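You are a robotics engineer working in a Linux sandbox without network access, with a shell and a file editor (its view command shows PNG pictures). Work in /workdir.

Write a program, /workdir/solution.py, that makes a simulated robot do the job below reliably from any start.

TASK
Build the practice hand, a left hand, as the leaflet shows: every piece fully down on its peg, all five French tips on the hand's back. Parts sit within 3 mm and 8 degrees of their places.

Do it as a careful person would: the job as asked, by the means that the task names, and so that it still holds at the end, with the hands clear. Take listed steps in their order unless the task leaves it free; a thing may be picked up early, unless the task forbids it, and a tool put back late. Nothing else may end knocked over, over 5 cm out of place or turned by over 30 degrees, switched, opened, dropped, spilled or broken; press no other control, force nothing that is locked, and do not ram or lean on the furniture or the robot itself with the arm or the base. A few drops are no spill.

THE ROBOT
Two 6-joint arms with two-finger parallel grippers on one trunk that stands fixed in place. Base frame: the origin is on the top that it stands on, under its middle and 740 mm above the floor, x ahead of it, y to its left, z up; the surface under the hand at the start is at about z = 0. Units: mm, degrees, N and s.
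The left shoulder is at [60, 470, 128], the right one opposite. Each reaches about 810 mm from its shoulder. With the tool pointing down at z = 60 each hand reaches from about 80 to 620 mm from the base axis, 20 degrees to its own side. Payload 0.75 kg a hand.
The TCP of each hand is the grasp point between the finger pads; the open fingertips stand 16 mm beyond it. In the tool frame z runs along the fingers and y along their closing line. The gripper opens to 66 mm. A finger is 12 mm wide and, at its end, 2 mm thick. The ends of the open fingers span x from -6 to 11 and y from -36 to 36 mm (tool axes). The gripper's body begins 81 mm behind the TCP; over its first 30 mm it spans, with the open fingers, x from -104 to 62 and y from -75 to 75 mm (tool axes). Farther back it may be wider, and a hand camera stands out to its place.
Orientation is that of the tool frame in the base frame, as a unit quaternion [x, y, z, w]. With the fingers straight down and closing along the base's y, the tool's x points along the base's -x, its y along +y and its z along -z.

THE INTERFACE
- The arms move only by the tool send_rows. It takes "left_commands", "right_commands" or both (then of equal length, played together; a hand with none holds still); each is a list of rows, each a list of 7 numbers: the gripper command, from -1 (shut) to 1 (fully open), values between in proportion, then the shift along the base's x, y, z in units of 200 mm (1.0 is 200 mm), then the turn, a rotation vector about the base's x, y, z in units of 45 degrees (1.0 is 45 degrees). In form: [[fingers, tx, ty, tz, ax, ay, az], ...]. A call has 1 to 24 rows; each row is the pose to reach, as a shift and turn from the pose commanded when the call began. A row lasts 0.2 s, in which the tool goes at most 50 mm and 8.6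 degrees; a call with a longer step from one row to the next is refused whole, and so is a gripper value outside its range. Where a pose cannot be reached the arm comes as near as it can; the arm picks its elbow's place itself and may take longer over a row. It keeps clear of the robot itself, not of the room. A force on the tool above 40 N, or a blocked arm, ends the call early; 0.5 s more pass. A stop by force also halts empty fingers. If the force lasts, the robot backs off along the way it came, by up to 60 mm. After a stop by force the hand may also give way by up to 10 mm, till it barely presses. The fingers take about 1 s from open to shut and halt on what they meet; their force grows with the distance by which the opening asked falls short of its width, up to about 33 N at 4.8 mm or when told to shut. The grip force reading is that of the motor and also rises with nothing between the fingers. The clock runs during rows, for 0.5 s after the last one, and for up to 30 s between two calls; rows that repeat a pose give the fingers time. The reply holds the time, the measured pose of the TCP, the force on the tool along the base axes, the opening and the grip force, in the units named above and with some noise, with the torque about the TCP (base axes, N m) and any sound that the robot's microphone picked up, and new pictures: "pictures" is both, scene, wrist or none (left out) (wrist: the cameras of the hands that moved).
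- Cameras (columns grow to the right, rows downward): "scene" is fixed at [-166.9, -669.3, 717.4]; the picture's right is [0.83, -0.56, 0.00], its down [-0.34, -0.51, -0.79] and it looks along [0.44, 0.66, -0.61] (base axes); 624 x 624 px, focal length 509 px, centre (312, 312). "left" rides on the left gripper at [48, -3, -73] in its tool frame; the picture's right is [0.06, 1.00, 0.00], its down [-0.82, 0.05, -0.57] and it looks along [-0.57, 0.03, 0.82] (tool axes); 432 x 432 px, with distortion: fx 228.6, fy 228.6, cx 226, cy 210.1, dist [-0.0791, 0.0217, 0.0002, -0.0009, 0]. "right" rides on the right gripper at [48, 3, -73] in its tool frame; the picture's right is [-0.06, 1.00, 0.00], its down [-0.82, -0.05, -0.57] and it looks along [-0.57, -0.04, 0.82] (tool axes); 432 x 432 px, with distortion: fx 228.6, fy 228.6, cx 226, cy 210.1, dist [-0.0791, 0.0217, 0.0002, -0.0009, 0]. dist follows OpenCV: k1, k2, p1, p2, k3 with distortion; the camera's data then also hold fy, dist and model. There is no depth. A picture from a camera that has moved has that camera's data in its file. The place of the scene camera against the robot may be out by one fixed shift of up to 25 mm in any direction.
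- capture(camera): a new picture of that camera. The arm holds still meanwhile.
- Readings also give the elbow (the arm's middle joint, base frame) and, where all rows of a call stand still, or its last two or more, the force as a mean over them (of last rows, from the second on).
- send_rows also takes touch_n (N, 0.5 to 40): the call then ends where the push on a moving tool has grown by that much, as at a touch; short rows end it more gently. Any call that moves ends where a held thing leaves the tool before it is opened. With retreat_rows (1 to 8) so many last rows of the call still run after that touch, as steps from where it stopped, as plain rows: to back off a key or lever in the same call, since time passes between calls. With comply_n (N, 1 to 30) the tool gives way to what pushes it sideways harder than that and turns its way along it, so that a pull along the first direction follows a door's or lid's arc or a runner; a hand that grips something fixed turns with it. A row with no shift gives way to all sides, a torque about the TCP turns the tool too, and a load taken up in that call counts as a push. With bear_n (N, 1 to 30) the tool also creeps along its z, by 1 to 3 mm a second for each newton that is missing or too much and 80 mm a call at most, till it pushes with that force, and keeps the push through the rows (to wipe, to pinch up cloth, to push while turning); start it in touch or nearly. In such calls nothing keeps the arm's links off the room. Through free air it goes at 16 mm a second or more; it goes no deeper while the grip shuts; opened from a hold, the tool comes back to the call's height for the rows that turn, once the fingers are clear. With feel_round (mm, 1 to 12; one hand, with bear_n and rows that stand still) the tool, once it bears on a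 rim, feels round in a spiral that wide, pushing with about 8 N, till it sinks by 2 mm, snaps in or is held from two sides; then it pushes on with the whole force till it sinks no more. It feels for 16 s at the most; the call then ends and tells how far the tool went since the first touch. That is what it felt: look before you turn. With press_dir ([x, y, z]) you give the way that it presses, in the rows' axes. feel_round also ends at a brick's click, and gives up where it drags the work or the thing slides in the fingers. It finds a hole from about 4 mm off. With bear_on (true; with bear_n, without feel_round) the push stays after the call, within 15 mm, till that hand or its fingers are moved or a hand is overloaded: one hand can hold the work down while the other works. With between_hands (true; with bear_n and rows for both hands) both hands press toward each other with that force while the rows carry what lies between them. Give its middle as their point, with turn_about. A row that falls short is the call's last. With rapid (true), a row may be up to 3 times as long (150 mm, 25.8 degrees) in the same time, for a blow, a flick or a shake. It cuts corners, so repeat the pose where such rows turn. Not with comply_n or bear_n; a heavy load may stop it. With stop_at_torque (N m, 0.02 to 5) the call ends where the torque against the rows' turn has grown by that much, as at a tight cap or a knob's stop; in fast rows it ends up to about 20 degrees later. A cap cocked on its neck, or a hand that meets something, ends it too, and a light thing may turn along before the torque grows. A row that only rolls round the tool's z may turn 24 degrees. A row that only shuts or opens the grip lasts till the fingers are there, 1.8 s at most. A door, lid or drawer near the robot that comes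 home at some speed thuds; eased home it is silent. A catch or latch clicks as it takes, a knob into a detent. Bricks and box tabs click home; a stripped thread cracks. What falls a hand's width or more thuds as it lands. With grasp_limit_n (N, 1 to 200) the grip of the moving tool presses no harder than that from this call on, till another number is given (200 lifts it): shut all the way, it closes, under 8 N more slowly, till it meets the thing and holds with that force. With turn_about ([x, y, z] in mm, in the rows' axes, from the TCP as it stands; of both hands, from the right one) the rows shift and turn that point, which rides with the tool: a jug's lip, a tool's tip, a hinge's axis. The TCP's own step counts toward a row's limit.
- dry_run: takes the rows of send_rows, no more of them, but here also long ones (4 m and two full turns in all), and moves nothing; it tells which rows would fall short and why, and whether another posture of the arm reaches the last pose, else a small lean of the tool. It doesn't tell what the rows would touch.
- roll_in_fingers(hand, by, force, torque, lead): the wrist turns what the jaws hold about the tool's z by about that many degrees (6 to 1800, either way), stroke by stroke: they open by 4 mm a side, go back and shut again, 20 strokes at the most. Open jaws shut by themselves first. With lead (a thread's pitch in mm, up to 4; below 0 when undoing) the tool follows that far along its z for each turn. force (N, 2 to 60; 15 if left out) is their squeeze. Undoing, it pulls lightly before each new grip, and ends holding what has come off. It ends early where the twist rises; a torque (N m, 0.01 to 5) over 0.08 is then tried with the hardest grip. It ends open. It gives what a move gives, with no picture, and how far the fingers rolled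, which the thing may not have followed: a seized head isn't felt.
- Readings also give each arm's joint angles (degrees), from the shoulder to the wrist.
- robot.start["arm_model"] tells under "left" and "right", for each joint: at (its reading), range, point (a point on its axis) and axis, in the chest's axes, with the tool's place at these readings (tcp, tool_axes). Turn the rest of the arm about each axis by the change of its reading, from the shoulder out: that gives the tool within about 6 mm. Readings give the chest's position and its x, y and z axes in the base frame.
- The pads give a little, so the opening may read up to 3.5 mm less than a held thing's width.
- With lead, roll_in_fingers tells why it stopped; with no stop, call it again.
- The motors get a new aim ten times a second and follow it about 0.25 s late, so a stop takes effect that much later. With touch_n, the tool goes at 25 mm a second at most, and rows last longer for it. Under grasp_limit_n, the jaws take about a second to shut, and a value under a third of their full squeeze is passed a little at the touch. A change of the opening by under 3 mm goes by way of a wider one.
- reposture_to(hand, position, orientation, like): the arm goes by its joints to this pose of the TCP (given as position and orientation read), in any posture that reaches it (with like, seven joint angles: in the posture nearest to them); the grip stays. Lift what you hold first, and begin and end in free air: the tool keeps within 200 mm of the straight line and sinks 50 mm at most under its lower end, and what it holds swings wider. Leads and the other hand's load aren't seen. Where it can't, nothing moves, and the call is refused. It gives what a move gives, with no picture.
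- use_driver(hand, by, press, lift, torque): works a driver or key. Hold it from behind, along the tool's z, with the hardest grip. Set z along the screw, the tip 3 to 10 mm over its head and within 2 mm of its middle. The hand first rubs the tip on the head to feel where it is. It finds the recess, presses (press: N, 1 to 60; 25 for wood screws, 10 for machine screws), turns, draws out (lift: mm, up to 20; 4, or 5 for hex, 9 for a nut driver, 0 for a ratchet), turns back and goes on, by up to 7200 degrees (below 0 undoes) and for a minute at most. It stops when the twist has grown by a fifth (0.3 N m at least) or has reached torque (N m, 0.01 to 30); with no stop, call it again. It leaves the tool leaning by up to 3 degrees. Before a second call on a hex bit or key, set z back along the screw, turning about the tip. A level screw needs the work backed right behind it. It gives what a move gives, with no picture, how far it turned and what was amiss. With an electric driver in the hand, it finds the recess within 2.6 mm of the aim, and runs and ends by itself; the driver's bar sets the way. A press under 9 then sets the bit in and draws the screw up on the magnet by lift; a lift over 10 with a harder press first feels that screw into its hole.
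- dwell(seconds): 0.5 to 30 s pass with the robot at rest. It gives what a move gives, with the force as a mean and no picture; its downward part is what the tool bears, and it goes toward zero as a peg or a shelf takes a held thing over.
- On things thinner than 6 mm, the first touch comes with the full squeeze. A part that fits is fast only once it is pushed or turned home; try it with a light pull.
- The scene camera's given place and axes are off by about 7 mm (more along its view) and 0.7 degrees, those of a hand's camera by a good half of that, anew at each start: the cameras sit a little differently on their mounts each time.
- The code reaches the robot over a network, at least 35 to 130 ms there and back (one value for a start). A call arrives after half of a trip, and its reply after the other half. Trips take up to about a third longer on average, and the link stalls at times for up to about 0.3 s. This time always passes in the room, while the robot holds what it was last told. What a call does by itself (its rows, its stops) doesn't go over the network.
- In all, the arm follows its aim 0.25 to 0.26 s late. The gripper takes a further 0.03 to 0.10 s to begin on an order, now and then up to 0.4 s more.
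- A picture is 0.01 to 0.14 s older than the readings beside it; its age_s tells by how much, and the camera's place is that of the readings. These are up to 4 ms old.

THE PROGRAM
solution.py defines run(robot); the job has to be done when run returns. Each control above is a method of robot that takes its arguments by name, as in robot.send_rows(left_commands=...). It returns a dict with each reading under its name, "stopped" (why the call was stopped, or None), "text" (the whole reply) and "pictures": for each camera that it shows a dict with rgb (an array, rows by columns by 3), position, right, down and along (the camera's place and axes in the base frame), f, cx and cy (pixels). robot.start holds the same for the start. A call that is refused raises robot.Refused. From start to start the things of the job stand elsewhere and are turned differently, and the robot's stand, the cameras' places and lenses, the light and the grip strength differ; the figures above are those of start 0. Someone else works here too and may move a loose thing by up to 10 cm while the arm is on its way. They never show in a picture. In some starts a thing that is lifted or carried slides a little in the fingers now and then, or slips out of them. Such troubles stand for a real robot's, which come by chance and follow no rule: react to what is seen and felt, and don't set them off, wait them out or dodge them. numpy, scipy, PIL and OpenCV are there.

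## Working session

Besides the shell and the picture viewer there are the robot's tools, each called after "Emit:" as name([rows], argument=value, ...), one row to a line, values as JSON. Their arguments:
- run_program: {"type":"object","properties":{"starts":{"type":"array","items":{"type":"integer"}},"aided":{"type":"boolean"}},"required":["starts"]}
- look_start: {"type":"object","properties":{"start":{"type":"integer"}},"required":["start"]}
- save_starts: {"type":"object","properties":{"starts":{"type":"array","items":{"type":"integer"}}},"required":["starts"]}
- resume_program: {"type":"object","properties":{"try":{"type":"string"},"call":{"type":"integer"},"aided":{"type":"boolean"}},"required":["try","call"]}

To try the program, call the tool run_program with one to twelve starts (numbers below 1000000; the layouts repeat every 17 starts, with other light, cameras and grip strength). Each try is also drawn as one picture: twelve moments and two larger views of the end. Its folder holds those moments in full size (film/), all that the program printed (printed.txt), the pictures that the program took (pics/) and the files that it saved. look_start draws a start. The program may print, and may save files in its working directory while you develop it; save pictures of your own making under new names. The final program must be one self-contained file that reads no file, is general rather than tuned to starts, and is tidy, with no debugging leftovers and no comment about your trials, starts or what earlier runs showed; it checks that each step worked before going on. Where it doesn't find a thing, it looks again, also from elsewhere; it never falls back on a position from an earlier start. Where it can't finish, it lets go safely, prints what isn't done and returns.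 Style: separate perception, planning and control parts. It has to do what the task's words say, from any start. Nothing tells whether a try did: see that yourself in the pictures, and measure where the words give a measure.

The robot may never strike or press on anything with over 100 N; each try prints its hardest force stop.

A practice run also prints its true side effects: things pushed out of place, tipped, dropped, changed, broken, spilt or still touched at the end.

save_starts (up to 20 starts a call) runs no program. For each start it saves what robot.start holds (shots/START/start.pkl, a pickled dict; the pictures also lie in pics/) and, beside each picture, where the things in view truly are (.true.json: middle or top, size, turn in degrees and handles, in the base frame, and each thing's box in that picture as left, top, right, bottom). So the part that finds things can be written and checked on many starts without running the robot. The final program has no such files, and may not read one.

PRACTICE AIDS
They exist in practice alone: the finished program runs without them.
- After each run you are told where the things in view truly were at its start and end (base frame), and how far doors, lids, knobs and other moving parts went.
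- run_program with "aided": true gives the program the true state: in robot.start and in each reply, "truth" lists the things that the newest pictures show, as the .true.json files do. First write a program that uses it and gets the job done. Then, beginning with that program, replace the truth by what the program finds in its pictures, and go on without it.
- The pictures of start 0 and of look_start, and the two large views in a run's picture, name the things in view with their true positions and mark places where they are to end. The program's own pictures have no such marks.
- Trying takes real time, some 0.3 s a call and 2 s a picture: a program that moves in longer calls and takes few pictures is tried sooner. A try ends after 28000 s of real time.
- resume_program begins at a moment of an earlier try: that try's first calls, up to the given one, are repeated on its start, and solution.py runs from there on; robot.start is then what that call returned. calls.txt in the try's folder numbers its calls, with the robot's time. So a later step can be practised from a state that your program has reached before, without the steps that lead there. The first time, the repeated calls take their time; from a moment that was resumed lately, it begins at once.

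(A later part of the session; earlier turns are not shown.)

```bash
cd /workdir; cat src/i_grasps.py src/k_control.py
```

```text
# ================================================================================ planning: grasps

BACK = 38.0
GRIP_HEIGHT = {"wrist piece": 24, "cuff": 6, "palm": 48, "thumb joint": 14, "long joint": 18, "short joint": 11.5,
               "fingertip": 11, "thumb tip": 12.5}


class Grasp:
    """A pose of the tool in a piece's frame, with the jaws' edges centred on the piece at some place of it."""

    def __init__(self, kind, place, spin, tilt, cost, span=45):
        pose = place @ facing(spin, tilt) @ shift(*-PAD) @ shift(z=2.5 * (abs(tilt) > 70 * DEG))
        faces = []
        for side in (-1, 1):
            eyes = carry(pose, [PAD + (x, side * span, z) for x in (-4, 0, 4) for z in (0, -2.5)])
            way = -side * pose[None, :3, 1]
            faces.append(side * (span - min(solid.entry(eye, way)[0] for eye in eyes for solid in SHAPES[kind])))
        self.pose, self.width, self.cost = pose @ shift(y=np.mean(faces)), faces[1] - faces[0], cost
        cloud = np.pad(np.vstack([CLOUDS[kind], CORNERS[kind]]), ((0, 0), (0, 1)))
        widths = {min(OPEN, round(self.width + extra)) for extra in (22, 14, 8) if self.width < OPEN - 7}
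        self.openings = [width for width in sorted(widths, reverse=True)
                         if min(jaw_shell(width).distance(self.pose, cloud), BODY_SHELL.distance(self.pose, cloud) - 3) > 1.5]
        self.load = Shell([(HULLS[kind], inverse(self.pose))])

    def slipped(self, held):
        """The same grasp, with the piece as it now sits in the jaws."""
        grasp = copy.copy(self)
        grasp.pose, grasp.load = inverse(held.local), Shell([(HULLS[held.kind], held.local)])
        return grasp


class Push:
    """A pose of the shut jaws behind a piece, in its frame. It is planned for as a grasp is."""
    openings, width, load = [0], 0, None

    def __init__(self, pose, cost):
        self.pose, self.cost = pose, cost


def pushes_for(kind, pose, frame):
    """Pushes along the x axis of a frame that lies just over the floor, under the piece's middle."""
    cloud, pushes = carry(inverse(frame) @ pose, CLOUDS[kind]), []
    for share, yaw, tilt in itertools.product((0, -0.3, 0.3), np.arange(0, 360, 45) * DEG, np.array([-25, 0, 25]) * DEG):
        y = share * np.ptp(cloud[:, 1])
        tool = shift(cloud[abs(cloud[:, 1] - y) < 15, 0].min() - 18, y) @ facing(yaw, tilt) @ shift(*-PAD)
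        if min(shell.distance(tool, np.pad(cloud, ((0, 0), (0, 1)))) for shell in (jaw_shell(0), BODY_SHELL)) > 3:
            pushes.append(Push(inverse(pose) @ frame @ tool, 3 * abs(share) + abs(tilt)))
    return pushes


def tilt_cost(tilt):
    return 0.4 * ((tilt - 12 * DEG) / (30 * DEG)) ** 2


@functools.lru_cache(None)
def standing_grasps(kind):
    spins = {"wrist piece": (0, 90, 180), "cuff": (0, 20, 160, 180), "palm": (0, 180)}.get(kind, (0, 15, 30, 60, 90, 120, 150, 165, 180))
    return [Grasp(kind, shift(z=GRIP_HEIGHT[kind]), spin * DEG, tilt, tilt_cost(tilt) + 1.2 * abs(np.sin(spin * DEG)))
            for spin in {way * spin % 360 for spin in spins for way in (-1, 1)}
            for tilt in np.array([-35, -20, -5, 8, 20, 32, 45]) * DEG]


def lying_grasps(kind, pose):
    """Grasps with level jaws: from the piece's top end, to stand it up, and from above, to carry it elsewhere.

    The palm is wider than the jaws open. It is held by a peg, best by the thumb's, which is nearest to its weight.
    """
    costs = {36: 0.3, 44: 0, 52: 0.1, 60: 0.4, 75: 0.3, 90: 0, 105: 0.3, 120: 0.6, 135: 1}
    places = [(shift(z=GRIP_HEIGHT[kind]), 45, costs)]
    if kind == "palm":
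        places = [(seat @ shift(z=z), 9, {tilt: costs.get(tilt, 0.2) + 3 * (seat is not THUMB_ROOT) for tilt in tilts})
                  for seat in (*KNUCKLES, THUMB_ROOT) for z, tilts in ((5 + 1.2 * (seat is THUMB_ROOT), (36, 44, 52, 60)), (9.5, (80, 90, 100)))]
    grasps = []
    for place, span, tilts in places:
        up = (pose @ place)[2, :3]
        spin, rise = np.arctan2(-up[1], -up[0]), np.arcsin(up[2])
        for tilt, cost in tilts.items():
            grasps += [Grasp(kind, place, spin, tilt * DEG - rise, cost, span),
                       Grasp(kind, place, spin + np.pi, rise - tilt * DEG, cost, span)]
    return grasps


def grasps_for(kind, pose):
    return [grasp for grasp in (standing_grasps(kind) if stands(pose) else lying_grasps(kind, pose)) if grasp.openings]


def alike(poses, pose):
    """Which of the poses are much the same as another."""
    relative = inverse(pose) @ poses
    return (np.linalg.norm(relative[:, :3, 3], axis=1) < 20) & (np.trace(relative, axis1=1, axis2=2) > 2 + 2 * np.cos(20 * DEG))


class Station:
    """A pose at which a piece is taken up or put down, with the way straight up from it."""

    def __init__(self, pose, rise=25.0, seat=False):
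        self.pose, self.seat = pose, seat
        self.above = pose @ shift(z=rise) if seat else shift(z=rise) @ pose
        self.known = {}

    def strains(self, space, grasps):
        """How hard the arm finds each grasp here, and harder where it has failed before; inf where it cannot reach."""
        if (space, *grasps) not in self.known:
            poses = np.array([grasp.pose for grasp in grasps])
            joints = space.tool.rough_readings(np.array([self.pose @ poses, self.pose @ poses @ shift(z=-BACK), self.above @ poses]))
            good = in_range(joints).all(0) & (np.ptp(joints, axis=0).max(-1) < 60 * DEG)
            unsteady = (5 if self.seat else 2) * np.maximum(0, 55 * DEG - joints[0, :, 4])
            failed = sum(1.5 * alike(self.pose @ poses, pose) for pose in space.setbacks)
            self.known[(space, *grasps)] = np.where(good, strain(joints).max(0) + unsteady + failed, np.inf)
        return self.known[(space, *grasps)]

    def opening(self, space, grasp):
        """The widest opening of the jaws that leaves room here, and how much; or None."""
        if (space.hand, grasp) not in self.known:
            self.known[space.hand, grasp] = None
            at, back, above = (space.tool.readings_for(pose) for pose in (
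                self.pose @ grasp.pose, self.pose @ grasp.pose @ shift(z=-BACK), self.above @ grasp.pose))
            rooms = {opening: min(space.room(joints, opening) for joints in (at, (at + back) / 2, back)) for opening in grasp.openings}
            opening = max(rooms, key=lambda width: min(rooms[width], (width - grasp.width) / 2))
            if rooms[opening] > 1.5 and min(space.room(above, grasp.width, grasp.load), space.room((at + above) / 2, grasp.width)) > 1:
                self.known[space.hand, grasp] = opening, min(rooms[opening], (opening - grasp.width) / 2)
        return self.known[space.hand, grasp]


class Transfer:
    """One arm takes a piece from one station to another."""

    def __init__(self, hand, grasp, start, end, openings, cost):
        self.hand, self.grasp, self.start, self.end, self.openings, self.cost = hand, grasp, start, end, openings, cost

    def undone(self):
        return Transfer(self.hand, self.grasp, self.end, self.start, self.openings[::-1], self.cost)


class Planner:
    """Finds the next transfer that brings a loose piece nearer to a seat, or out of the way."""

    def __init__(self, world, piece, coming=()):
        """Coming: seats that count as filled."""
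        self.world, self.piece, self.kind, self.start = world, piece, piece.kind, Station(piece.pose)
        self.spaces = {hand: Space(world, hand, [piece], True, coming) for hand in HANDS}
        self.upright = grasps_for(piece.kind, np.eye(4))

    def transfer(self, start, ends, grasps):
        """The best transfer from a station to one of some others, or None."""
        options = []
        for hand in HANDS:
            first = start.strains(self.spaces[hand], grasps) + [grasp.cost for grasp in grasps]
            for end in ends if np.isfinite(first).any() else ():
                costs = first + end.strains(self.spaces[hand], grasps)
                options += [(costs[n], hand, grasps[n], end) for n in np.flatnonzero(np.isfinite(costs))]
        best = None
        for cost, hand, grasp, end in sorted(options, key=lambda option: option[0]):
            if best and cost > best.cost:
                break
            taking = start.opening(self.spaces[hand], grasp)
            leaving = taking and end.opening(self.spaces[hand], grasp)
            if leaving:
                cost += sum(0.3 * max(0, 6 - room) for _, room in (taking, leaving))
                if not best or cost < best.cost:
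                    best = Transfer(hand, grasp, start, end, (taking[0], leaving[0]), cost)
        return best

    def spots(self):
        """Free, flat places: between the arms and in front of each."""
        space, radius = self.spaces["right"], np.abs(CLOUDS[self.kind][:, :2]).max()
        foot = np.abs(CLOUDS[self.kind][CLOUDS[self.kind][:, 2] < 2, :2]).max()
        grid = box(np.arange(-250, 140, 10), np.arange(-320, 321, 10), (0,))
        edge = abs((abs(grid[:, :2]) - np.array(BOARD_SIZE) / 2).max(1))
        studs = cdist(grid[:, :2], np.array(STUDS)[:, :2]).min(1)
        grid = carry(space.board, grid[(edge > foot + 12) & (studs > foot + 14)])
        balls = thinned(space.balls[(space.balls[:, 2] < 120) & (space.balls[:, 2] + space.balls[:, 3] > 14)], 8)
        room = (cdist(grid[:, :2], balls[:, :2]) - balls[:, 3]).min(1) - radius
        grid[:, 2] = space.floor(grid)
        for ideal in ((210, 0), (260, 190), (260, -190), (170, 80), (170, -80)):
            score = np.linalg.norm(grid[:, :2] - ideal, axis=1) - 2.5 * np.minimum(room, 55) + 1000 * (room < 16)
            yield grid[score.argmin()]

    def stopovers(self, pose):
        """For each free spot, the stations that are this pose turned about the vertical."""
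        cloud = CLOUDS[self.kind] @ pose[:3, :3].T
        centred = make_pose(pose[:3, :3], -np.r_[cloud[:, :2].mean(0), cloud[:, 2].min()])
        return [[Station(shift(*spot) @ turn(2, yaw) @ centred) for yaw in np.arange(0, 360, 20) * DEG] for spot in self.spots()]

    def rough(self, start, ends, grasps):
        """The cost of the best transfer if nothing were in the way."""
        costs = [grasp.cost for grasp in grasps]
        return min((start.strains(space, grasps) + [end.strains(space, grasps) for end in ends] + costs).min()
                   for space in self.spaces.values())

    def by_way_of(self, grasps, spots, onward_grasps, ends):
        """The cost and the first of the best two transfers that lead to one of the ends."""
        best = (np.inf, None)
        for stations in spots if onward_grasps else ():
            bounds = [self.rough(self.start, [station], grasps) + self.rough(station, ends, onward_grasps) for station in stations]
            for n in np.argsort(bounds)[:6]:
                first = bounds[n] < best[0] - 0.3 and self.transfer(self.start, [stations[n]], grasps)
                second = first and self.transfer(stations[n], ends, onward_grasps)
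                if second and first.cost + second.cost < best[0]:
                    best = first.cost + second.cost, first
        return best

    def to_seat(self, seat):
        """Straight onto the seat, else to stand on a spot from which it can go there, else to lie where it can be stood up."""
        turns, grasps = (0, np.pi) if self.kind in EITHER_WAY else (0,), grasps_for(self.kind, self.start.pose)
        seats = [Station(seat.pose @ turn(2, angle), seat.rise, seat=True) for angle in turns]
        if not grasps:
            return None
        upright = self.stopovers(np.eye(4))
        if stands(self.start.pose):
            direct = self.transfer(self.start, seats, grasps)
            if direct and direct.cost < 3:
                return direct
            cost, first = self.by_way_of(grasps, upright, grasps, seats)
            return direct if direct and direct.cost < cost + 1 else first or self.transfer(self.start, sum(upright, []), grasps)
        upending = [grasp for grasp in grasps if grasp.pose[2, 2] < -0.4]
        first = upending and self.by_way_of(upending, upright, self.upright, seats)[1]
        if upending and not (first and first.cost < 4):
            first = self.transfer(self.start, sum(upright, []), upending)
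        if first and first.cost < 4:
            return first
        cost, carried = self.by_way_of(grasps, self.stopovers(self.start.pose), upending, sum(upright, [])[::2])
        return first if first and first.cost < cost + 1 else carried

    def can_take(self):
        """Whether there is an easy grasp."""
        grasps = grasps_for(self.kind, self.start.pose)
        transfer = grasps and self.transfer(self.start, [self.start], grasps)
        return bool(transfer) and transfer.cost < 4

    def aside(self, coming):
        """To a spot that is free even when the coming seats are filled."""
        grasps = grasps_for(self.kind, self.start.pose)
        spots = Planner(self.world, self.piece, coming).stopovers(np.eye(4) if stands(self.start.pose) else self.start.pose)
        ends = [station for stations in spots for station in stations if np.linalg.norm(station.pose[:2, 3] - self.start.pose[:2, 3]) > 60]
        return self.transfer(self.start, ends, grasps) if grasps else None

    def shove(self):
        """A push along the floor, roughly toward a free spot and not against the board's edge; or None."""
        pose, middle, space = self.start.pose, self.piece.middle, self.spaces["right"]
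        x, y, _ = min((spot - middle for spot in self.spots()), key=np.linalg.norm)
        hull, cloud = Shell([(HULLS[self.kind], pose)]), carry(pose, CLOUDS[self.kind])
        for veer in DICE.normal(size=40) * np.linspace(30, 130, 40) * DEG:
            frame = shift(*middle[:2], BOARD_TOP + 5) @ turn(2, np.arctan2(y, x) + veer)
            step, slide = shift(*60 * frame[:3, 0]), shift(*42 * frame[:3, 0])
            before, after = (np.sum(floor_under(space.board, points) > points[:, 2] + 1) for points in (cloud, carry(slide, cloud)))
            if after <= before and hull.distance(slide, space.balls) > min(3, hull.distance(np.eye(4), space.balls)):
                pushes = pushes_for(self.kind, pose, frame)
                transfer = pushes and self.transfer(self.start, [Station(step @ pose)], pushes)
                if transfer:
                    return transfer
        return None

    def refuge(self, hand, grasp):
        """A transfer that stands the piece, which this hand holds, on a free spot; or None."""
        space = self.spaces[hand]
        options = [(station.strains(space, [grasp])[0], station) for stations in self.stopovers(np.eye(4)) for station in stations]
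        for cost, station in sorted(options, key=lambda option: option[0]):
            leaving = np.isfinite(cost) and station.opening(space, grasp)
            if leaving:
                return Transfer(hand, grasp, self.start, station, (leaving[0], leaving[0]), cost)
        return None


# ========================================================================================= control


class Trouble(Exception):
    """A step did not work out."""


class Arm:
    """Turns paths of joint readings into rows, allowing for the joints' sag and friction."""
    FRICTION = np.array([0.28, 0.53, 0.45, 0.2, 0.17, 0.33]) * DEG
    SAG = np.array([0, 0.135, 0.2, 0.65, 0.45, 0]) * DEG

    def __init__(self, robot, world, hand):
        self.robot, self.world, self.hand, self.tool = robot, world, hand, world.tools[hand]
        self.lead, self.asked, self.reply = np.zeros(6), OPEN, robot.start
        self.aim = self.resting(self.joints)

    @property
    def joints(self):
        return self.tool.stance.joints

    @property
    def opening(self):
        return self.tool.stance.opening

    def resting(self, joints):
        """The aim at which the joints rest without friction."""
        return joints - self.SAG * (self.tool.torques(joints) + Tool.USUAL_TORQUE)

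    def split(self, path, pace):
        """Cuts a path into steps that fit into rows."""
        steps, last = [], self.joints
        for joints in path:
            count = 1
            while True:
                pieces = np.linspace(last, joints, count + 1)
                poses = [tool_pose(self.hand, piece) for piece in pieces]
                gaps = np.array([gap_between(a, b) for a, b in zip(poses, poses[1:])])
                excess = (gaps / (pace, 6.3 * DEG)).max()
                if excess <= 1:
                    break
                count = max(count + 1, int(count * excess))
            steps, last = steps + list(pieces[1:]), joints
        return steps

    def play(self, steps, **options):
        """One call, with a row for each step."""
        last, before, aims = self.joints, self.joints, []
        for joints in steps:
            self.lead, last = np.clip(self.lead + (joints - last) / (0.04 * DEG), -1, 1), joints
            aims.append(self.resting(joints) + self.FRICTION * self.lead)
        reply = self.send(aims, **options)
        excess = self.aim - self.resting(self.joints)
        sliding = (self.joints - before) * self.lead > 0.15 * DEG
        expected = np.where(sliding, self.FRICTION * self.lead, np.clip(excess, -self.FRICTION, self.FRICTION))
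        self.aim = self.aim - (excess - expected) * (1.0 if reply["stopped"] or abs(last - before).max() > 3 * DEG else 0.7)
        return reply

    def send(self, aims, **options):
        """One call, with a row for each aim of the joints."""
        start, rows = tool_pose(self.hand, self.aim), []
        far, angle = gap_between(start, tool_pose(self.hand, aims[0]))
        lead_in = np.linspace(self.aim, aims[0], int(max(far / 45, angle / (8 * DEG))) + 2)[1:-1]
        for pose in (tool_pose(self.hand, aim) for aim in (*lead_in, *aims)):
            swing = Rotation.from_matrix(pose[:3, :3] @ start[:3, :3].T).as_rotvec() / (45 * DEG)
            rows.append([2 * self.asked / OPEN - 1, *(pose[:3, 3] - start[:3, 3]) / 200, *swing])
        try:
            self.reply = self.robot.send_rows(**{self.hand + "_commands": np.array(rows, float).tolist()}, **options)
        except self.robot.Refused as refusal:
            raise Trouble(f"a move was refused: {refusal}") from refusal
        self.aim = aims[-1]
        for hand in HANDS:
            joints, coarse = joints_for(hand, read_pose(self.reply, hand)), read_joints(self.reply, hand)
            self.world.note(hand, joints if np.allclose(joints, coarse, atol=DEG) else coarse, self.reply[hand + "_gripper_width"])
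        return self.reply

    def follow(self, path, pace=34.0, **options):
        """Goes along a path and comes to rest. Returns why it was stopped, if it was."""
        steps = self.split(path, pace)
        steps.append(steps[-1])
        while steps:
            turned = np.cumsum([gap_between(tool_pose(self.hand, a), tool_pose(self.hand, b))[1] for a, b in zip([self.joints] + steps, steps)])
            count = min(22, int(np.sum(turned < 150 * DEG)))
            reply, steps = self.play(steps[:count], **options), steps[count:]
            if reply["stopped"]:
                return reply["stopped"]
        return None

    def glide(self, pose, pace=15.0, **options):
        """Moves the tool along a straight line."""
        start = self.tool.pose
        far, angle = gap_between(start, pose)
        count = int(max(far / pace, angle / (5 * DEG))) + 1
        path = [self.tool.readings_for(blend(start, pose, n / count), nearby=True) for n in range(1, count + 1)]
        if np.isnan(path).any():
            raise Trouble("a pose is out of reach")
        return self.follow(path, **options)

    def fingers(self, opening, **options):
        self.asked = float(np.clip(opening, 0, OPEN))
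        return self.send([self.aim] * 2, **options)

    def look(self):
        """A view from the hand's camera, taken together with the readings."""
        return self.world.view(self.hand, self.send([self.aim], pictures="wrist")["pictures"][self.hand])


class Approach:
    """Brings a frame that rides with the tool down the z axis of a goal.

    The joints stick and slip, so the last part of the way is made by three of them alone, in small steps.
    rider gives the frame in the tool's axes and goal gives a pose in the room, both as now believed.
    """
    TRIOS = ([0, 2, 4], [0, 1, 2], [0, 1, 4], [2, 3, 4])
    PLAY = np.array([0.45, 0.85, 0.48, 0.32, 0.27, 0.53]) * DEG

    def __init__(self, arm, rider, goal):
        self.arm, self.tool, self.rider, self.goal, self.ceiling = arm, arm.tool, rider, goal, np.inf
        levers = self.levers(self.end())
        self.trio = min(self.TRIOS, key=lambda trio: np.linalg.norm(np.linalg.pinv(levers[:, trio])) * (1 + (trio != self.TRIOS[0])))

    def end(self):
        joints = self.tool.readings_for(self.goal() @ inverse(self.rider()), nearby=True)
        if np.isnan(joints).any():
            raise Trouble("a pose is out of reach")
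        return joints

    def offset(self):
        """The rider's twist from the goal, in the goal's axes."""
        return twist_of(inverse(self.goal()) @ self.tool.pose @ self.rider())

    def levers(self, joints):
        """How each joint shifts the rider, in the goal's axes."""
        frames = joint_frames(self.arm.hand, self.tool.bent(joints))
        twists = joint_twists(self.arm.hand, frames)
        return self.goal()[:3, :3].T @ (twists[:3] + np.cross(twists[3:].T, (frames[-1] @ self.rider())[:3, 3]).T)

    def stepped(self, joints, step):
        def place(angles):
            return (inverse(self.goal()) @ self.tool.pose_at(angles) @ self.rider())[:3, 3]
        wanted, joints = place(joints) + step, joints.copy()
        for _ in range(3):
            joints[self.trio] += np.linalg.solve(self.levers(joints)[:, self.trio], wanted - place(joints))
        return joints

    def keep_clear(self, space, opening, heights):
        """Has the three joints take over at the first of these heights that leaves the arm room, or else at the last."""
        self.ceiling = next((height for height in heights if space.room(self.entry(height), opening) > 1), heights[-1])

    def entry(self, height):
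        """The joint angles at a height from which the three joints lead down to the goal, or straight above those."""
        joints = self.stepped(self.end(), (0, 0, min(height, self.ceiling)))
        if height > self.ceiling:
            return self.tool.readings_for(shift(*(height - self.ceiling) * self.goal()[:3, 2]) @ self.tool.pose_at(joints))
        return joints

    def askew(self):
        """The angle by which the rider would miss the goal, coming from here."""
        x, y, z = self.offset()[:3]
        arrival = self.tool.pose_at(self.stepped(self.arm.joints, (-x, -y, -min(z, self.ceiling))))
        return gap_between(arrival, self.tool.pose_at(self.end()))[1]

    def inch(self, step, force):
        """Shifts the rider by a step, of which the part sideways comes first. Says whether it met something."""
        arm, before, aim = self.arm, self.arm.joints, self.arm.aim
        count = int(np.linalg.norm(step) / 4) + 1
        changes = np.array([self.stepped(before, np.multiply(step, (1, 1, n / count))) - before for n in range(1, count + 1)])
        if abs(np.diff(changes, axis=0, prepend=0)).max() > 4 * DEG or not 10 * DEG < (before + changes[-1])[4] < 125 * DEG:
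            raise Trouble("the arm is too cramped for fine work")
        back = changes[-1] * arm.lead < 0
        slight = back & (abs(changes[-1]) * np.linalg.norm(self.levers(before) * [[1], [1], [0.2]], axis=0) < 0.3)
        lead0 = arm.lead.copy()  #dbg
        arm.lead = np.where(back & ~slight, np.sign(changes[-1]), arm.lead)
        jump = self.PLAY * arm.lead * (back & ~slight)
        stopped = arm.send(list(aim + jump + changes * ~slight), touch_n=force)["stopped"]
        if stopped:
            arm.aim = aim + jump + arm.joints - before
        log("INCH", arm.hand, int(bool(stopped)), *np.r_[before / DEG, lead0, changes[-1] * ~slight / DEG, jump / DEG, (arm.joints - before) / DEG].round(3), level=3)  #dbg
        return bool(stopped)

    def close_in(self, height, tolerance, slack=1.5):
        """Comes down to a height, give or take the slack, and centred within the tolerance."""
        if self.offset()[2] > self.ceiling + 7:
            log("      sink to", self.ceiling, level=2)  #dbg
            self.arm.follow([self.entry(self.ceiling)], pace=10, touch_n=20)
        touches = 0
        for n in range(14):
            x, y, z = self.offset()[:3] - (0, 0, height)
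            log(f"      {x:.2f} {y:.2f} {z:.1f}", level=2)  #dbg
            if touches > 2 or np.hypot(x, y) < tolerance * max(1, n / 6) and -slack < z < slack:
                break
            share = 0 if -slack < z < 0 else 0.6 if np.hypot(x, y) < 2 * tolerance else 0.4
            touches += self.inch((-0.7 * x, -0.7 * y, -share * z), 17)

    def press(self, force):
        """Goes on to a little beyond the goal, till it meets something."""
        x, y, z = self.offset()[:3]
        self.inch((-0.6 * x, -0.6 * y, -z - 2.5), force)
```

```bash
cd /workdir; cat src/m_moves.py src/n_scout.py
```

```text
class Lost(Trouble):
    """A piece is not where it was believed to be."""


class Shaken(Trouble):
    """The pieces on the stand are not as they were believed to be."""


class Worker:
    """One arm that finds its way round the room and handles pieces."""

    def __init__(self, robot, world, hand):
        self.world, self.hand, self.tool, self.arm = world, hand, world.tools[hand], Arm(robot, world, hand)
        self.home = joints_for(hand, shift(270, -420 * SIDE[hand], 290) @ facing(0, 0))

    @property
    def held(self):
        return next((thing for thing in self.world.things if thing.parent is self.tool), None)

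    def grips(self):
        return self.held is not None and self.arm.opening > 2.5

    def load(self):
        return Shell([(HULLS[self.held.kind], self.held.local)]) if self.held else None

    def expect(self, stopped):
        if stopped:
            raise Trouble(f"the {self.hand} arm was stopped: {stopped}")

    def travel(self, joints, opening=None, space=None, patient=False):
        """Goes there, and sets the jaws, if there is a free way."""
        arm, space, load = self.arm, space or Space(self.world, self.hand), self.load()
        opening = arm.asked if opening is None else opening
        early = opening <= arm.asked or space.room(arm.joints, opening) > 8
        if abs(joints - arm.joints).max() > 2.5 * DEG:
            widest = max(arm.opening, opening * early)
            path = Router(space, arm.joints, joints, widest, load).path(patient)
            if path is None:
                return False
            arm.asked = opening if early else arm.asked
            self.expect(arm.follow(space.paced(arm.joints, path, widest, load)))
            if abs(joints - arm.joints).max() > 4 * DEG:
                log("    short", ((joints - arm.joints) / DEG).round(), (joints / DEG).round(), arm.reply["text"][:300])  #dbg
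                raise Trouble(f"the {self.hand} arm fell short")
        if arm.asked != opening:
            arm.fingers(opening)
        return True

    def go(self, joints, opening=None):
        if not in_range(joints) or not self.travel(joints, opening, patient=True):
            log("    no way", (self.arm.joints / DEG).round(), (joints / DEG).round(), [round(Space(self.world, self.hand).room(q, self.arm.asked, self.load())) for q in (self.arm.joints, joints)])  #dbg
            raise Trouble(f"the {self.hand} arm finds no way")

    def park(self):
        self.go(self.home)

    def face(self, target, distance, wish, lowest=0.0, room=15.0):
        """Goes to where the camera sees a point, if it can."""
        space = Space(self.world, self.hand)
        postures = list(itertools.islice(viewpoints(self.world, space, np.array(target), distance, wish, lowest, room), 3))
        return any(self.travel(joints, OPEN, space) for joints in postures) or any(self.travel(joints, OPEN, space, True) for joints in postures[:1])

    def line_up(self, approach, height):
        """Turns the tool till the approach will end square to its goal."""
        space = Space(self.world, self.hand, parked=True)
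        for _ in range(2):
            log(f"    askew {approach.askew() / DEG:.1f}", tw(approach.offset()), level=2)  #dbg
            if approach.askew() > 12 * DEG:
                self.go(approach.entry(height))
            elif approach.askew() > 1.8 * DEG:
                self.expect(self.arm.follow([approach.entry(height)], pace=12))
        if space.room(approach.end(), self.arm.opening) < -1.5:
            raise Trouble(f"the {self.held.kind} sits badly in the jaws")

    def views(self, helper=None):
        """New views from this hand and from the helper's."""
        views = [worker.arm.look() for worker in (self, helper) if worker]
        self.world.forget_views()
        if self.held and not self.grips():
            raise Lost(f"the {self.held.kind} has slipped out of the jaws")
        return views

    def observe(self, stages, helper=None):
        """Looks and corrects the belief. Returns the views."""
        views = self.views(helper)
        self.world.check(views, stages)
        keep(views)  #dbg
        self.last = views  #dbg
        return views

    def take(self, piece, transfer):
        """Grips a loose piece and lifts it."""
        grasp, grip = transfer.grasp, shift(*PAD) @ turn(0, np.pi)
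        planned = transfer.start.pose @ grasp.pose @ grip
        spot = carry(grasp.pose, PAD)
        approach = Approach(self.arm, lambda: grip, lambda: make_pose(planned[:3, :3], carry(piece.pose, spot)))
        approach.keep_clear(Space(self.world, self.hand, [piece]), transfer.openings[0], (BACK, 24, 13))
        self.go(approach.entry(BACK), transfer.openings[0])
        piece.loosen(spread(1, 0, 0, 1))
        for stages, height, tolerance, slack in ((MEDIUM, 12, 2, 4), (FINE, 0, 1, 1.5)):
            views = self.observe(stages)
            log(f"      seen {agreement(views, piece):.2f} peg {agreement(views, piece, 100):.2f}", level=2)  #dbg
            if agreement(views, piece) < 0.35:
                raise Lost(f"the {piece.kind} is no longer there")
            approach.close_in(height, tolerance, slack)
        log("    grasp", tw(approach.offset()))  #dbg
        if np.linalg.norm(approach.offset()[:3]) > 3:
            raise Trouble(f"the jaws did not get round the {piece.kind}")
        self.arm.fingers(0)
        log(f"    width {self.arm.opening} of {grasp.width:.1f}")  #dbg
        if not max(-7, 2.5 - grasp.width) < self.arm.opening - grasp.width < 4:
            raise Lost(f"the jaws did not close on the {piece.kind}")
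        piece.put(self.tool, inverse(self.tool.pose) @ piece.pose, spread(1, 1, 2, 4), shift(*spot))
        self.observe(FINE)
        down, gripped = self.tool.pose, piece.local
        self.expect(self.arm.glide(shift(z=25) @ down))
        self.check_hold()
        log("    hold", tw(twist_of(inverse(shift(*PAD)) @ piece.local @ grasp.pose @ shift(*PAD))))  #dbg
        if not stands(transfer.start.pose) and gap_between(gripped, piece.local)[1] > 10 * DEG:
            self.arm.glide(down, pace=6, touch_n=15)
            self.arm.fingers(transfer.openings[0])
            piece.put(None, transfer.start.pose, spread(3, 0.5, 1, 5))
            raise Trouble(f"the {piece.kind} hangs too heavily on this grasp")

    def check_hold(self, helper=None):
        """Measures anew how the piece sits in the jaws."""
        views = self.views(helper)
        score = refit_held(self.world, views, self.held)
        keep(views)  #dbg
        if score < 0.3:
            raise Lost(f"the {self.held.kind} is not seen in the jaws")

    def lift_off(self, station):
        """Raises the held piece if it is at or just over a station."""
        x, y, z = (inverse(station.above) @ self.held.pose)[:3, 3]
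        if station.seat and np.hypot(x, y) < 20 and z < 0:
            with contextlib.suppress(Trouble):
                self.arm.glide(shift(*-z * station.pose[:3, 2]) @ self.tool.pose, pace=6)

    def back_off(self):
        """Draws the jaws straight back, unless that would bring the arm up against something."""
        space, back = Space(self.world, self.hand), self.tool.pose @ shift(z=-BACK)
        here, there = (space.room(joints, self.arm.opening) for joints in (self.arm.joints, self.tool.readings_for(back)))
        if there > min(here, 0) - 3:
            self.expect(self.arm.glide(back))

    def put_down(self, transfer, sure=True):
        """Sets the held piece on a free spot. Unless sure of the hold, it goes by feel."""
        piece, station = self.held, transfer.end
        level = inverse(station.pose) @ shift(*carry(station.pose, MIDDLES[piece.kind]))
        approach = Approach(self.arm, lambda: piece.local @ level, lambda: station.pose @ level)
        approach.keep_clear(Space(self.world, self.hand), self.arm.opening, (25, 15, 8))
        self.go(approach.entry(25))
        if sure:
            self.check_hold()
            self.line_up(approach, 25)
        approach.close_in(3, 2.5)
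        approach.press(4)
        log("    down", tw(approach.offset()))  #dbg
        pose = shift(*approach.offset()[:2]) @ station.pose
        self.arm.fingers(transfer.openings[1])
        piece.put(None, pose, spread(2, 0.3, 0.5, 4))
        self.back_off()

    def shove(self, transfer):
        """Pushes a piece along the floor with shut jaws."""
        start, end = (station.pose @ transfer.grasp.pose for station in (transfer.start, transfer.end))
        self.go(self.tool.readings_for(start @ shift(z=-BACK)), 0)
        if not self.arm.glide(start, pace=6, touch_n=17):
            self.arm.glide(end, pace=6, touch_n=17)
            self.arm.glide(blend(self.tool.pose, start, 0.15))
        self.back_off()


class Fitting:
    """Pushes a held piece down on its peg, while the other arm's camera watches from the side."""
    AIMS = [(0, 0)] * 4 + [(0.9, 0), (-0.9, 0), (0, 0.9), (0, -0.9)]

    def __init__(self, worker, other, seat, transfer):
        self.world, self.worker, self.other, self.seat, self.transfer = worker.world, worker, other, seat, transfer
        self.piece, self.aim, self.helper, self.ways = worker.held, (0, 0), None, []
        self.place = seat.place @ turn(2, np.pi * (gap_between(seat.pose, transfer.end.pose)[1] > 90 * DEG))
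        self.approach = Approach(worker.arm, lambda: self.piece.local, self.goal)

    def goal(self):
        """On the peg, and as little twisted against the stand as the peg's play allows."""
        pose = self.seat.parent.pose @ self.place
        return pose @ shift(*self.aim) @ turn(2, -np.clip(self.seat.twist(pose), -2 * DEG, 2 * DEG))

    def place_on_seat(self):
        return (inverse(self.seat.pose) @ self.piece.pose)[:3, 3]

    def look(self, doubt, rattle):
        """Looks from both sides, allowing for so much movement of the piece and of those on the stand."""
        self.piece.loosen(doubt)
        self.world.rattle(rattle)
        views = self.worker.observe(MEDIUM if rattle > 0.2 else FINE, self.helper)
        log("      seen", *[f"{agreement([view], self.piece):.2f}" for view in views], level=2)  #dbg
        log("    seen ", tw(twist_of(inverse(self.seat.parent.pose @ self.place) @ self.piece.pose)), f"{agreement(views, self.seat.parent):.2f}", level=2)  #dbg
        return views

    def look_at_peg(self, doubt, rattle):
        """The same, while the piece hovers. Makes sure of the one below it, and tells how well the piece was seen."""
        views = self.look(doubt, rattle)
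        for stages in (MEDIUM, COARSE):
            if agreement(views, self.seat.parent) < 0.35:
                self.world.stand.loosen(spread(2, 0, 0, 3))
                self.world.rattle(1.0)
                self.world.check(views, stages)
                log("    refit", f"{agreement(views, self.seat.parent):.2f}")  #dbg
        if agreement(views, self.seat.parent) < 0.2:
            raise Shaken(f"the {self.seat.below.name} is not seen in its place")
        return agreement(views, self.piece)

    def post_helper(self):
        """Brings the other camera to where it sees the peg across this one's line of sight, and not as before."""
        world, mouth = self.world, carry(self.seat.pose, (0, 0, self.seat.depth + 4))
        across = unit(np.cross(mouth - world.cameras[self.worker.hand].pose[:3, 3], (0, 0, 1)))
        clear = unhidden(world, mouth, [self.piece, self.seat.parent], 70 * DEG, self.worker.hand, mouth - self.piece.pose[:3, 3])

        def wish(way):
            return clear(way) + 4 * max(0, 0.6 - abs(way @ across)) + 4 * sameness(way, self.ways)
        if any(self.other.face(mouth, distance, wish, 60, 25) for distance in (190, 240, 300)):
            self.helper = self.other
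            self.ways.append(unit(mouth - world.cameras[self.other.hand].pose[:3, 3]))
            log("    helper", self.ways[-1].round(2), f"{self.ways[-1] @ across:.2f}", level=2)  #dbg

    def arrive(self):
        worker, seat, approach, high = self.worker, self.seat, self.approach, self.seat.depth + 27
        approach.keep_clear(Space(self.world, worker.hand), worker.arm.opening, (high, high - 8, high - 15))
        if seat.rise > high + 1:
            worker.go(worker.tool.readings_for(self.transfer.end.above @ inverse(self.piece.local)))
            worker.check_hold()
            worker.expect(worker.arm.glide(worker.tool.pose_at(approach.entry(high)), touch_n=20))
        else:
            worker.go(approach.entry(high))
        self.post_helper()
        self.world.rattle(0.3)
        worker.check_hold(self.helper)
        worker.line_up(approach, high)
        approach.close_in(seat.depth + 12, 1.5, 4)
        if self.look_at_peg(spread(0.3, 0.3, 1, 1), 0.15) < 0.45:
            worker.check_hold(self.helper)

    def try_on(self):
        """Centres the piece over the peg and presses. Tells whether it went well on."""
        approach, depth = self.approach, self.seat.depth
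        if approach.askew() > 2.2 * DEG:
            approach.close_in(depth + 10, 3, 4)
            self.worker.line_up(approach, depth + 12)
        approach.close_in(depth + 4, 1.0, 2.5)
        self.look_at_peg(spread(0.2, 0.2, 0.5, 0.5), 0.15)
        approach.close_in(depth + 2.5, 0.7, 2)
        log("    gate ", tw(approach.offset()), bool(self.helper))  #dbg
        for force in (6, 8, 12, 16):
            approach.press(force)
            x, y, z = approach.offset()[:3]
            log("    felt ", tw(approach.offset()), bool(approach.arm.reply["stopped"]))  #dbg
            if z < 1.2 or abs(z - depth) < 1.3 and (force > 6 or np.hypot(x, y) > 1):
                break
        self.look(spread(0.5, 1.5, 2, 2), 0.6)
        x, y, z = self.place_on_seat()
        if z < 0.5 * depth or z < 2 and np.hypot(x, y) < 1.3:
            return True
        approach.inch((0, 0, depth + 6 - z), 30)
        self.world.rattle(0.4)
        return False

    def release(self):
        """Lets go. A piece that then does not sit square and fully down is gripped again and set right."""
        worker, piece, seat = self.worker, self.piece, self.seat
        for again in (True, True, False):
            worker.arm.fingers(self.transfer.openings[1])
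            before = twist_of(inverse(seat.parent.pose @ self.place) @ piece.pose)
            piece.put(seat.parent, self.place, spread(0.5 if seat.depth else 1.5, 2, 1.2, 3))
            self.world.belief.mean[piece.slot] = before * (0.5, 0.5, 0.5, 0, 0, 0.5)
            self.look(np.zeros(6), 0.4)
            if self.place_on_seat()[2] < -2.5:
                piece.put(seat.parent, self.place, FINGER_PLAY)
            log("    left ", tw(twist_of(inverse(self.place) @ piece.local)), f"{agreement(worker.last, piece):.2f} {seat.twist(piece.pose) / DEG:.1f}")  #dbg
            (x, y, z), twist = self.place_on_seat(), seat.twist(piece.pose)
            if z < 1.5 and np.hypot(x, y) < 2 and abs(twist) < 4 * DEG or not again:
                break
            worker.arm.fingers(0)
            piece.put(worker.tool, inverse(worker.tool.pose) @ piece.pose, spread(0.5, 0.5, 1, 2))
            if abs(twist) > 3 * DEG:
                worker.expect(worker.arm.glide(piece.pose @ turn(2, -twist) @ inverse(piece.local)))
            self.approach.press(16)
        worker.back_off()
        if agreement(self.look(spread(0.2, 0.5, 0.5, 1), 0.3), piece) < 0.3:
            raise Shaken(f"the {piece.kind} is not seen in its place")

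    def carry_out(self):
        self.arrive()
        for n, self.aim in enumerate(self.AIMS):
            if n % 3 == 2:
                self.post_helper()
            if self.try_on():
                return self.release()
        raise Trouble(f"the {self.piece.kind} does not go on")


SURVEY = (((100, 270), 90, 8), ((-150, 270), 150, 14), ((-150, 90), 130, 24), ((-130, -20), 60, 30), ((0, 110), 90, 5),
          ((60, -10), 90, 30), ((170, 120), 20, 28), ((180, 300), 20, 26), ((40, 400), -30, 14), ((-70, 400), 60, 6),
          ((-20, 200), 80, 30))


class Scout:
    """Moves the cameras about to find the pieces."""

    def __init__(self, robot, world, workers):
        self.robot, self.world, self.workers, self.sweeps = robot, world, workers, 0

    def alone(self, hand):
        """The worker of one hand, once the other has gone out of its way."""
        own, other = self.workers[hand], self.workers[OTHER[hand]]
        if not other.travel(other.home):
            own.travel(own.home)
            other.park()
        return own

    def sweep(self, veer=0.0):
        """Takes pictures of the whole table with both hands."""
        for hand, ((x, y), azimuth, lean) in itertools.product(HANDS, SURVEY):
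            place = carry(self.world.board.pose, (x, -SIDE[hand] * y, 10))
            with contextlib.suppress(Trouble):
                if self.alone(hand).face(place, 300, toward(veer + SIDE[hand] * azimuth * DEG, lean * DEG), 165):
                    self.workers[hand].arm.look()

    def survey(self):
        """Finds the board, fits the cameras to it and finds everything else."""
        world = self.world
        find_board(world, world.view("scene", self.robot.start["pictures"]["scene"]))
        world.forget_views()
        for worker in sorted(self.workers.values(), key=lambda worker: -abs(worker.tool.pose[1, 3])):
            with contextlib.suppress(Trouble):
                worker.travel(worker.home)
        world.view("scene", self.robot.capture(camera="scene")["pictures"]["scene"])
        self.sweep()
        for name, camera in world.cameras.items():
            world.balance[name][:] = white_balance([view.picture.image for view in world.views if view.camera is camera])
        world.check(world.views, COARSE)
        self.list_things()

    def list_things(self):
        world = self.world
        world.leaflet = find_leaflet(world, [Sight(world, view) for view in world.views])
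        sights = [Sight(world, view) for view in world.views]
        world.clutter = cloth_balls(world, sights)
        add_new(world, sights)
        world.forget_views()

    def look_round(self, place, distance, count, without=()):
        """Views of a place from different sides."""
        world, ways, clear = self.world, [], unhidden(self.world, place, without, 38 * DEG)
        unknown = 50 if any(thing.kind == "palm" for thing in world.things) else 110
        tallest = max([unknown] + [carry(piece.pose, CORNERS[piece.kind])[:, 2].max() for piece in world.loose()])
        for hand in sorted(HANDS, key=lambda hand: np.linalg.norm((SHOULDER[hand] - place)[:2]) + 1000 * (place[1] * SIDE[hand] > 120)):
            while len(ways) < count:
                worker = self.alone(hand)
                if not worker.face(place, distance + tallest - 50, lambda way: clear(way) + 5 * sameness(way, ways), tallest + 25):
                    break
                ways.append(unit(place - worker.arm.look().pose[:3, 3]))
        return world.views

    def take_stock(self, place, reach):
        """Brings the list of loose pieces near a place in line with the views. Returns those that are new."""
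        world, views = self.world, self.world.views
        world.check(views, MEDIUM)
        sights = [Sight(world, view) for view in views]
        drop_missing(world, sights)
        added = add_new(world, sights, views, place, reach) if views else []
        world.check(views, FINE)
        keep(views)  #dbg
        world.forget_views()
        return added

    def inspect(self, piece):
        """Looks closely at a loose piece. Returns what is found in its place, if anything."""
        world, place = self.world, piece.middle
        views = self.look_round(place, 180, 2, [piece])
        piece.loosen(spread(2, 1, 1, 3))
        world.check(views, MEDIUM)
        log(f"    as known {agreement(views, piece):.2f}", level=2)  #dbg
        if piece.kind not in BIG or agreement(views, piece) < 0.6:
            world.remove(piece)
        best = None
        for found in [thing for thing in (*self.take_stock(place, 125), piece) if thing in world.things]:
            if agreement(views, found) < 0.25:
                world.remove(found)
            elif not best and np.linalg.norm(found.middle - place) < 25:
                best, found.inspected, found.under_way, found.failures = found, True, piece.under_way, piece.failures
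        return best

    def search(self, place):
        """Looks for a piece that went astray near a place."""
        place = np.r_[place[:2], 10]
        self.look_round(place, 300, 3)
        return self.take_stock(place, 220)

    def look_at_hand(self, stand):
        """Views of the practice hand from the robot's side and from both ends."""
        for hand in HANDS:
            worker = self.alone(hand)
            for azimuth, lean in ((15, 60), (65, 50)):
                if worker.face(carry(stand.pose, (0, 0, 150)), 260, toward(SIDE[hand] * azimuth * DEG, lean * DEG), 100, 25):
                    worker.arm.look()
        views = self.world.views
        self.world.forget_views()
        return views

    def search_everywhere(self):
        """Looks over the whole table again, from other sides."""
        self.sweeps += 1
        self.sweep(self.sweeps * 70 * DEG)
        self.world.check(self.world.views, MEDIUM)
        sights = [Sight(self.world, view) for view in self.world.views]
        drop_missing(self.world, sights)
        add_new(self.world, sights)
        self.world.forget_views()
```

```bash
cd /workdir; cp -r src src_pre_tidy; awk 'length>120 && !/#dbg$/ {print FILENAME":"FNR": "length}' src/*.py | tr '\n' ' '; python -c "import black" ; python -c "import autopep8"; python -c "import pycodestyle"; cat dev/dbg.py
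```

```text
src/b_models.py:73: 121 src/b_models.py:100: 126 src/b_models.py:101: 122 src/b_models.py:134: 125 src/c_tracing.py:78: 126 src/d_belief.py:47: 127 src/d_belief.py:60: 121 src/e_world.py:2: 123 src/e_world.py:17: 123 src/e_world.py:25: 128 src/e_world.py:26: 123 src/f_finding.py:70: 127 src/f_finding.py:100: 128 src/f_finding.py:109: 132 src/f_finding.py:126: 125 src/f_finding.py:137: 122 src/f_finding.py:170: 136 src/f_finding.py:171: 129 src/f_finding.py:180: 125 src/f_finding.py:192: 123 src/f_finding.py:219: 129 src/f_finding.py:221: 123 src/f_finding.py:236: 123 src/f_finding.py:268: 123 src/f_finding.py:278: 124 src/f_finding.py:284: 132 src/f_finding.py:289: 136 src/f_finding.py:333: 143 src/g_space.py:70: 134 src/g_space.py:84: 121 src/g_space.py:89: 134 src/g_space.py:96: 122 src/g_space.py:109: 121 src/g_space.py:172: 134 src/h_looks.py:4: 130 src/h_looks.py:38: 122 src/i_grasps.py:22: 126 src/i_grasps.py:43: 121 src/i_grasps.py:57: 137 src/i_grasps.py:72: 145 src/i_grasps.py:90: 128 src/i_grasps.py:105: 133 src/i_grasps.py:118: 135 src/i_grasps.py:120: 135 src/i_grasps.py:183: 129 src/i_grasps.py:195: 131 src/i_grasps.py:204: 127 src/i_grasps.py:215: 128 src/i_grasps.py:234: 124 src/i_grasps.py:235: 139 src/i_grasps.py:246: 132 src/i_grasps.py:257: 131 src/k_control.py:56: 124 src/k_control.py:74: 131 src/k_control.py:82: 144 src/k_control.py:120: 133 src/k_control.py:147: 121 src/k_control.py:154: 123 src/k_control.py:167: 126 src/k_control.py:168: 124 src/m_moves.py:60: 123 src/m_moves.py:61: 149 src/m_moves.py:143: 122 src/m_moves.py:219: 130 src/n_scout.py:39: 121 src/n_scout.py:56: 136 src/n_scout.py:59: 131 src/n_scout.py:104: 125 src/p_job.py:49: 122 src/p_job.py:50: 129 src/p_job.py:85: 134 src/p_job.py:177: 134 src/p_job.py:233: 133 import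 numpy as np, cv2, pickle, re
from lib import *
NAMES={'long finger joint':'long joint','short finger joint':'short joint','fingertip':'fingertip','thumb joint':'thumb joint','thumb tip':'thumb tip','wrist piece':'wrist piece','palm piece':'palm','gold cuff':'cuff'}
def overlay(view,scale=2,edges=None):
    pic=view.picture
    im=cv2.resize(pic.image[...,::-1],None,fx=scale,fy=scale,interpolation=cv2.INTER_CUBIC)
    for e in (view.edges if edges is None else edges).values():
        xy=e.points[:,:2]/e.points[:,2:]
        for a,b,w in zip((pic.pixels(xy)+.5)*scale-.5,(pic.pixels(xy+e.normals*e.offsets[:,None]*e.pixel)+.5)*scale-.5,e.quality):
            if w>.2: cv2.line(im,tuple(a.round().astype(int)),tuple(b.round().astype(int)),(0,0,255))
            cv2.circle(im,tuple(a.round().astype(int)),1 if scale>1.6 else 0,(0,255,0) if w>.2 else (255,0,0),-1)
    return im
def tile(ims,n):
    h=max(i.shape[0] for i in ims); w=max(i.shape[1] for i in ims)
    ims=[cv2.copyMakeBorder(i,0,h-i.shape[0],0,w-i.shape[1],0) for i in ims]
    while len(ims)%n: ims.append(np.zeros_like(ims[0]))
    return np.vstack([np.hstack(ims[i:i+n]) for i in range(0,len(ims),n)])
def truth_pose(t):
    k=NAMES[t['name']]
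    return k,shift(*t['centre'][:2],t['foot_top_z'][0])@turn(2,t['yaw']*DEG)@shift(-9.7 if k=='palm' else 0)
def tw(T): return (twist_of(T)/[1,1,1,DEG,DEG,DEG]).round(2)
np.set_printoptions(linewidth=200,suppress=True)
import copy, time
class Spy:
    """counts calls, so that a state can be saved for resume_program"""
    def __init__(s,robot,n=0): s.robot=robot; s.start=robot.start; s.n=n; s.Refused=robot.Refused; s.truth=robot.start.get('truth'); s.clock=robot.start.get('clock'); s.shots=[]
    def __getattr__(s,k):
        if k.startswith('__') or k=='robot': raise AttributeError(k)
        f=getattr(s.robot,k)
        def g(**a):
            s.n+=1; r=f(**a); s.truth=r.get('truth') or s.truth; s.clock=r.get('clock',s.clock)
            t=r.get('text','')
            for m in re.findall(r'[^\n]*(?:sound|heard|thud|click)[^\n]*',t): _log('    SOUND',m[:120],level=3)
            if r.get('stopped'): _log('    TOUCH' if 'as much as was asked' in r['stopped'] else '    STOP',r['stopped'][:160],level=3)
            return r
        return g
    def __getstate__(s): return dict(n=s.n)
    def __setstate__(s,d): s.__dict__.update(d)
def _thing_get(s): return {k:v for k,v in s.__dict__.items() if k!='solids'}
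def _thing_set(s,d): s.__dict__.update(d); s.solids=SHAPES[d['kind']]
Thing.__getstate__=_thing_get; Thing.__setstate__=_thing_set
def _arm_get(s): return {k:({a:b for a,b in v.items() if a!='pictures'} if k=='reply' else v) for k,v in s.__dict__.items()}
Arm.__getstate__=_arm_get
def save(spy,*state): pickle.dump((spy,*state),open(f'state{spy.n}.pkl','wb')); print('saved state',spy.n)
def restore(robot,path):
    spy,*state=pickle.load(open(path,'rb')); spy.__init__(robot,spy.n); return (spy,*state)
import lib,traceback,os
COUNT=[0]
def _keep(views):
    COUNT[0]+=1
    if views: cv2.imwrite(f'v{COUNT[0]:03d}.jpg',tile([overlay(v,1.5) for v in views],min(3,len(views))))
lib.keep=_keep
def _log(*a,level=1):
    line=' '.join(map(str,a)); open('full.txt','a').write(f'[{COUNT[0]}] '+line+'\n')
    if level<=lib.VERBOSE[0]: print(f'[{COUNT[0]}]',line)
lib.log=_log
def from_survey(robot,path):
    spy,world,workers=restore(robot,path); world.leaflet=None
    job=Job.__new__(Job); job.world,job.workers=world,workers; job.scout=Scout(spy,world,workers)
    job.scout.list_things(); job.steps=leaflet_steps(world.stand); return spy,job
class OutOfTime(BaseException): pass
def drive(g,limit=2700):
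    def run(robot):
        lib.VERBOSE[0]=0
        spy=Spy(robot); spy.limit=limit; job=Job(spy); advance=Job.advance; n=[0]
        def adv(self,seat):
            n[0]+=1; _log('STATE',n[0],round(spy.clock),spy.n,level=3); pickle.dump((spy,job),open(f'adv{n[0]}.pkl','wb'))
            if spy.clock>limit: raise OutOfTime
            try: return advance(self,seat)
            except Trouble: raise
            except Exception:
                _log('BUG',traceback.format_exc()[-700:],level=3); raise Trouble('bug')
        Job.advance=adv
        try: job.build()
        except BaseException as e:
            _log('BUG',traceback.format_exc()[-700:],level=3); print('ended by',type(e).__name__)
        job.finish(); pickle.dump((spy,job),open('end.pkl','wb')); print('cpu',round(time.process_time()))
    g['run']=runTraceback (most recent call last):
  File "<string>", line 1, in <module>
    import black
ModuleNotFoundError: No module named 'black'
Traceback (most recent call last):
  File "<string>", line 1, in <module>
    import autopep8
ModuleNotFoundError: No module named 'autopep8'
Traceback (most recent call last):
  File "<string>", line 1, in <module>
    import pycodestyle
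ModuleNotFoundError: No module named 'pycodestyle'
```

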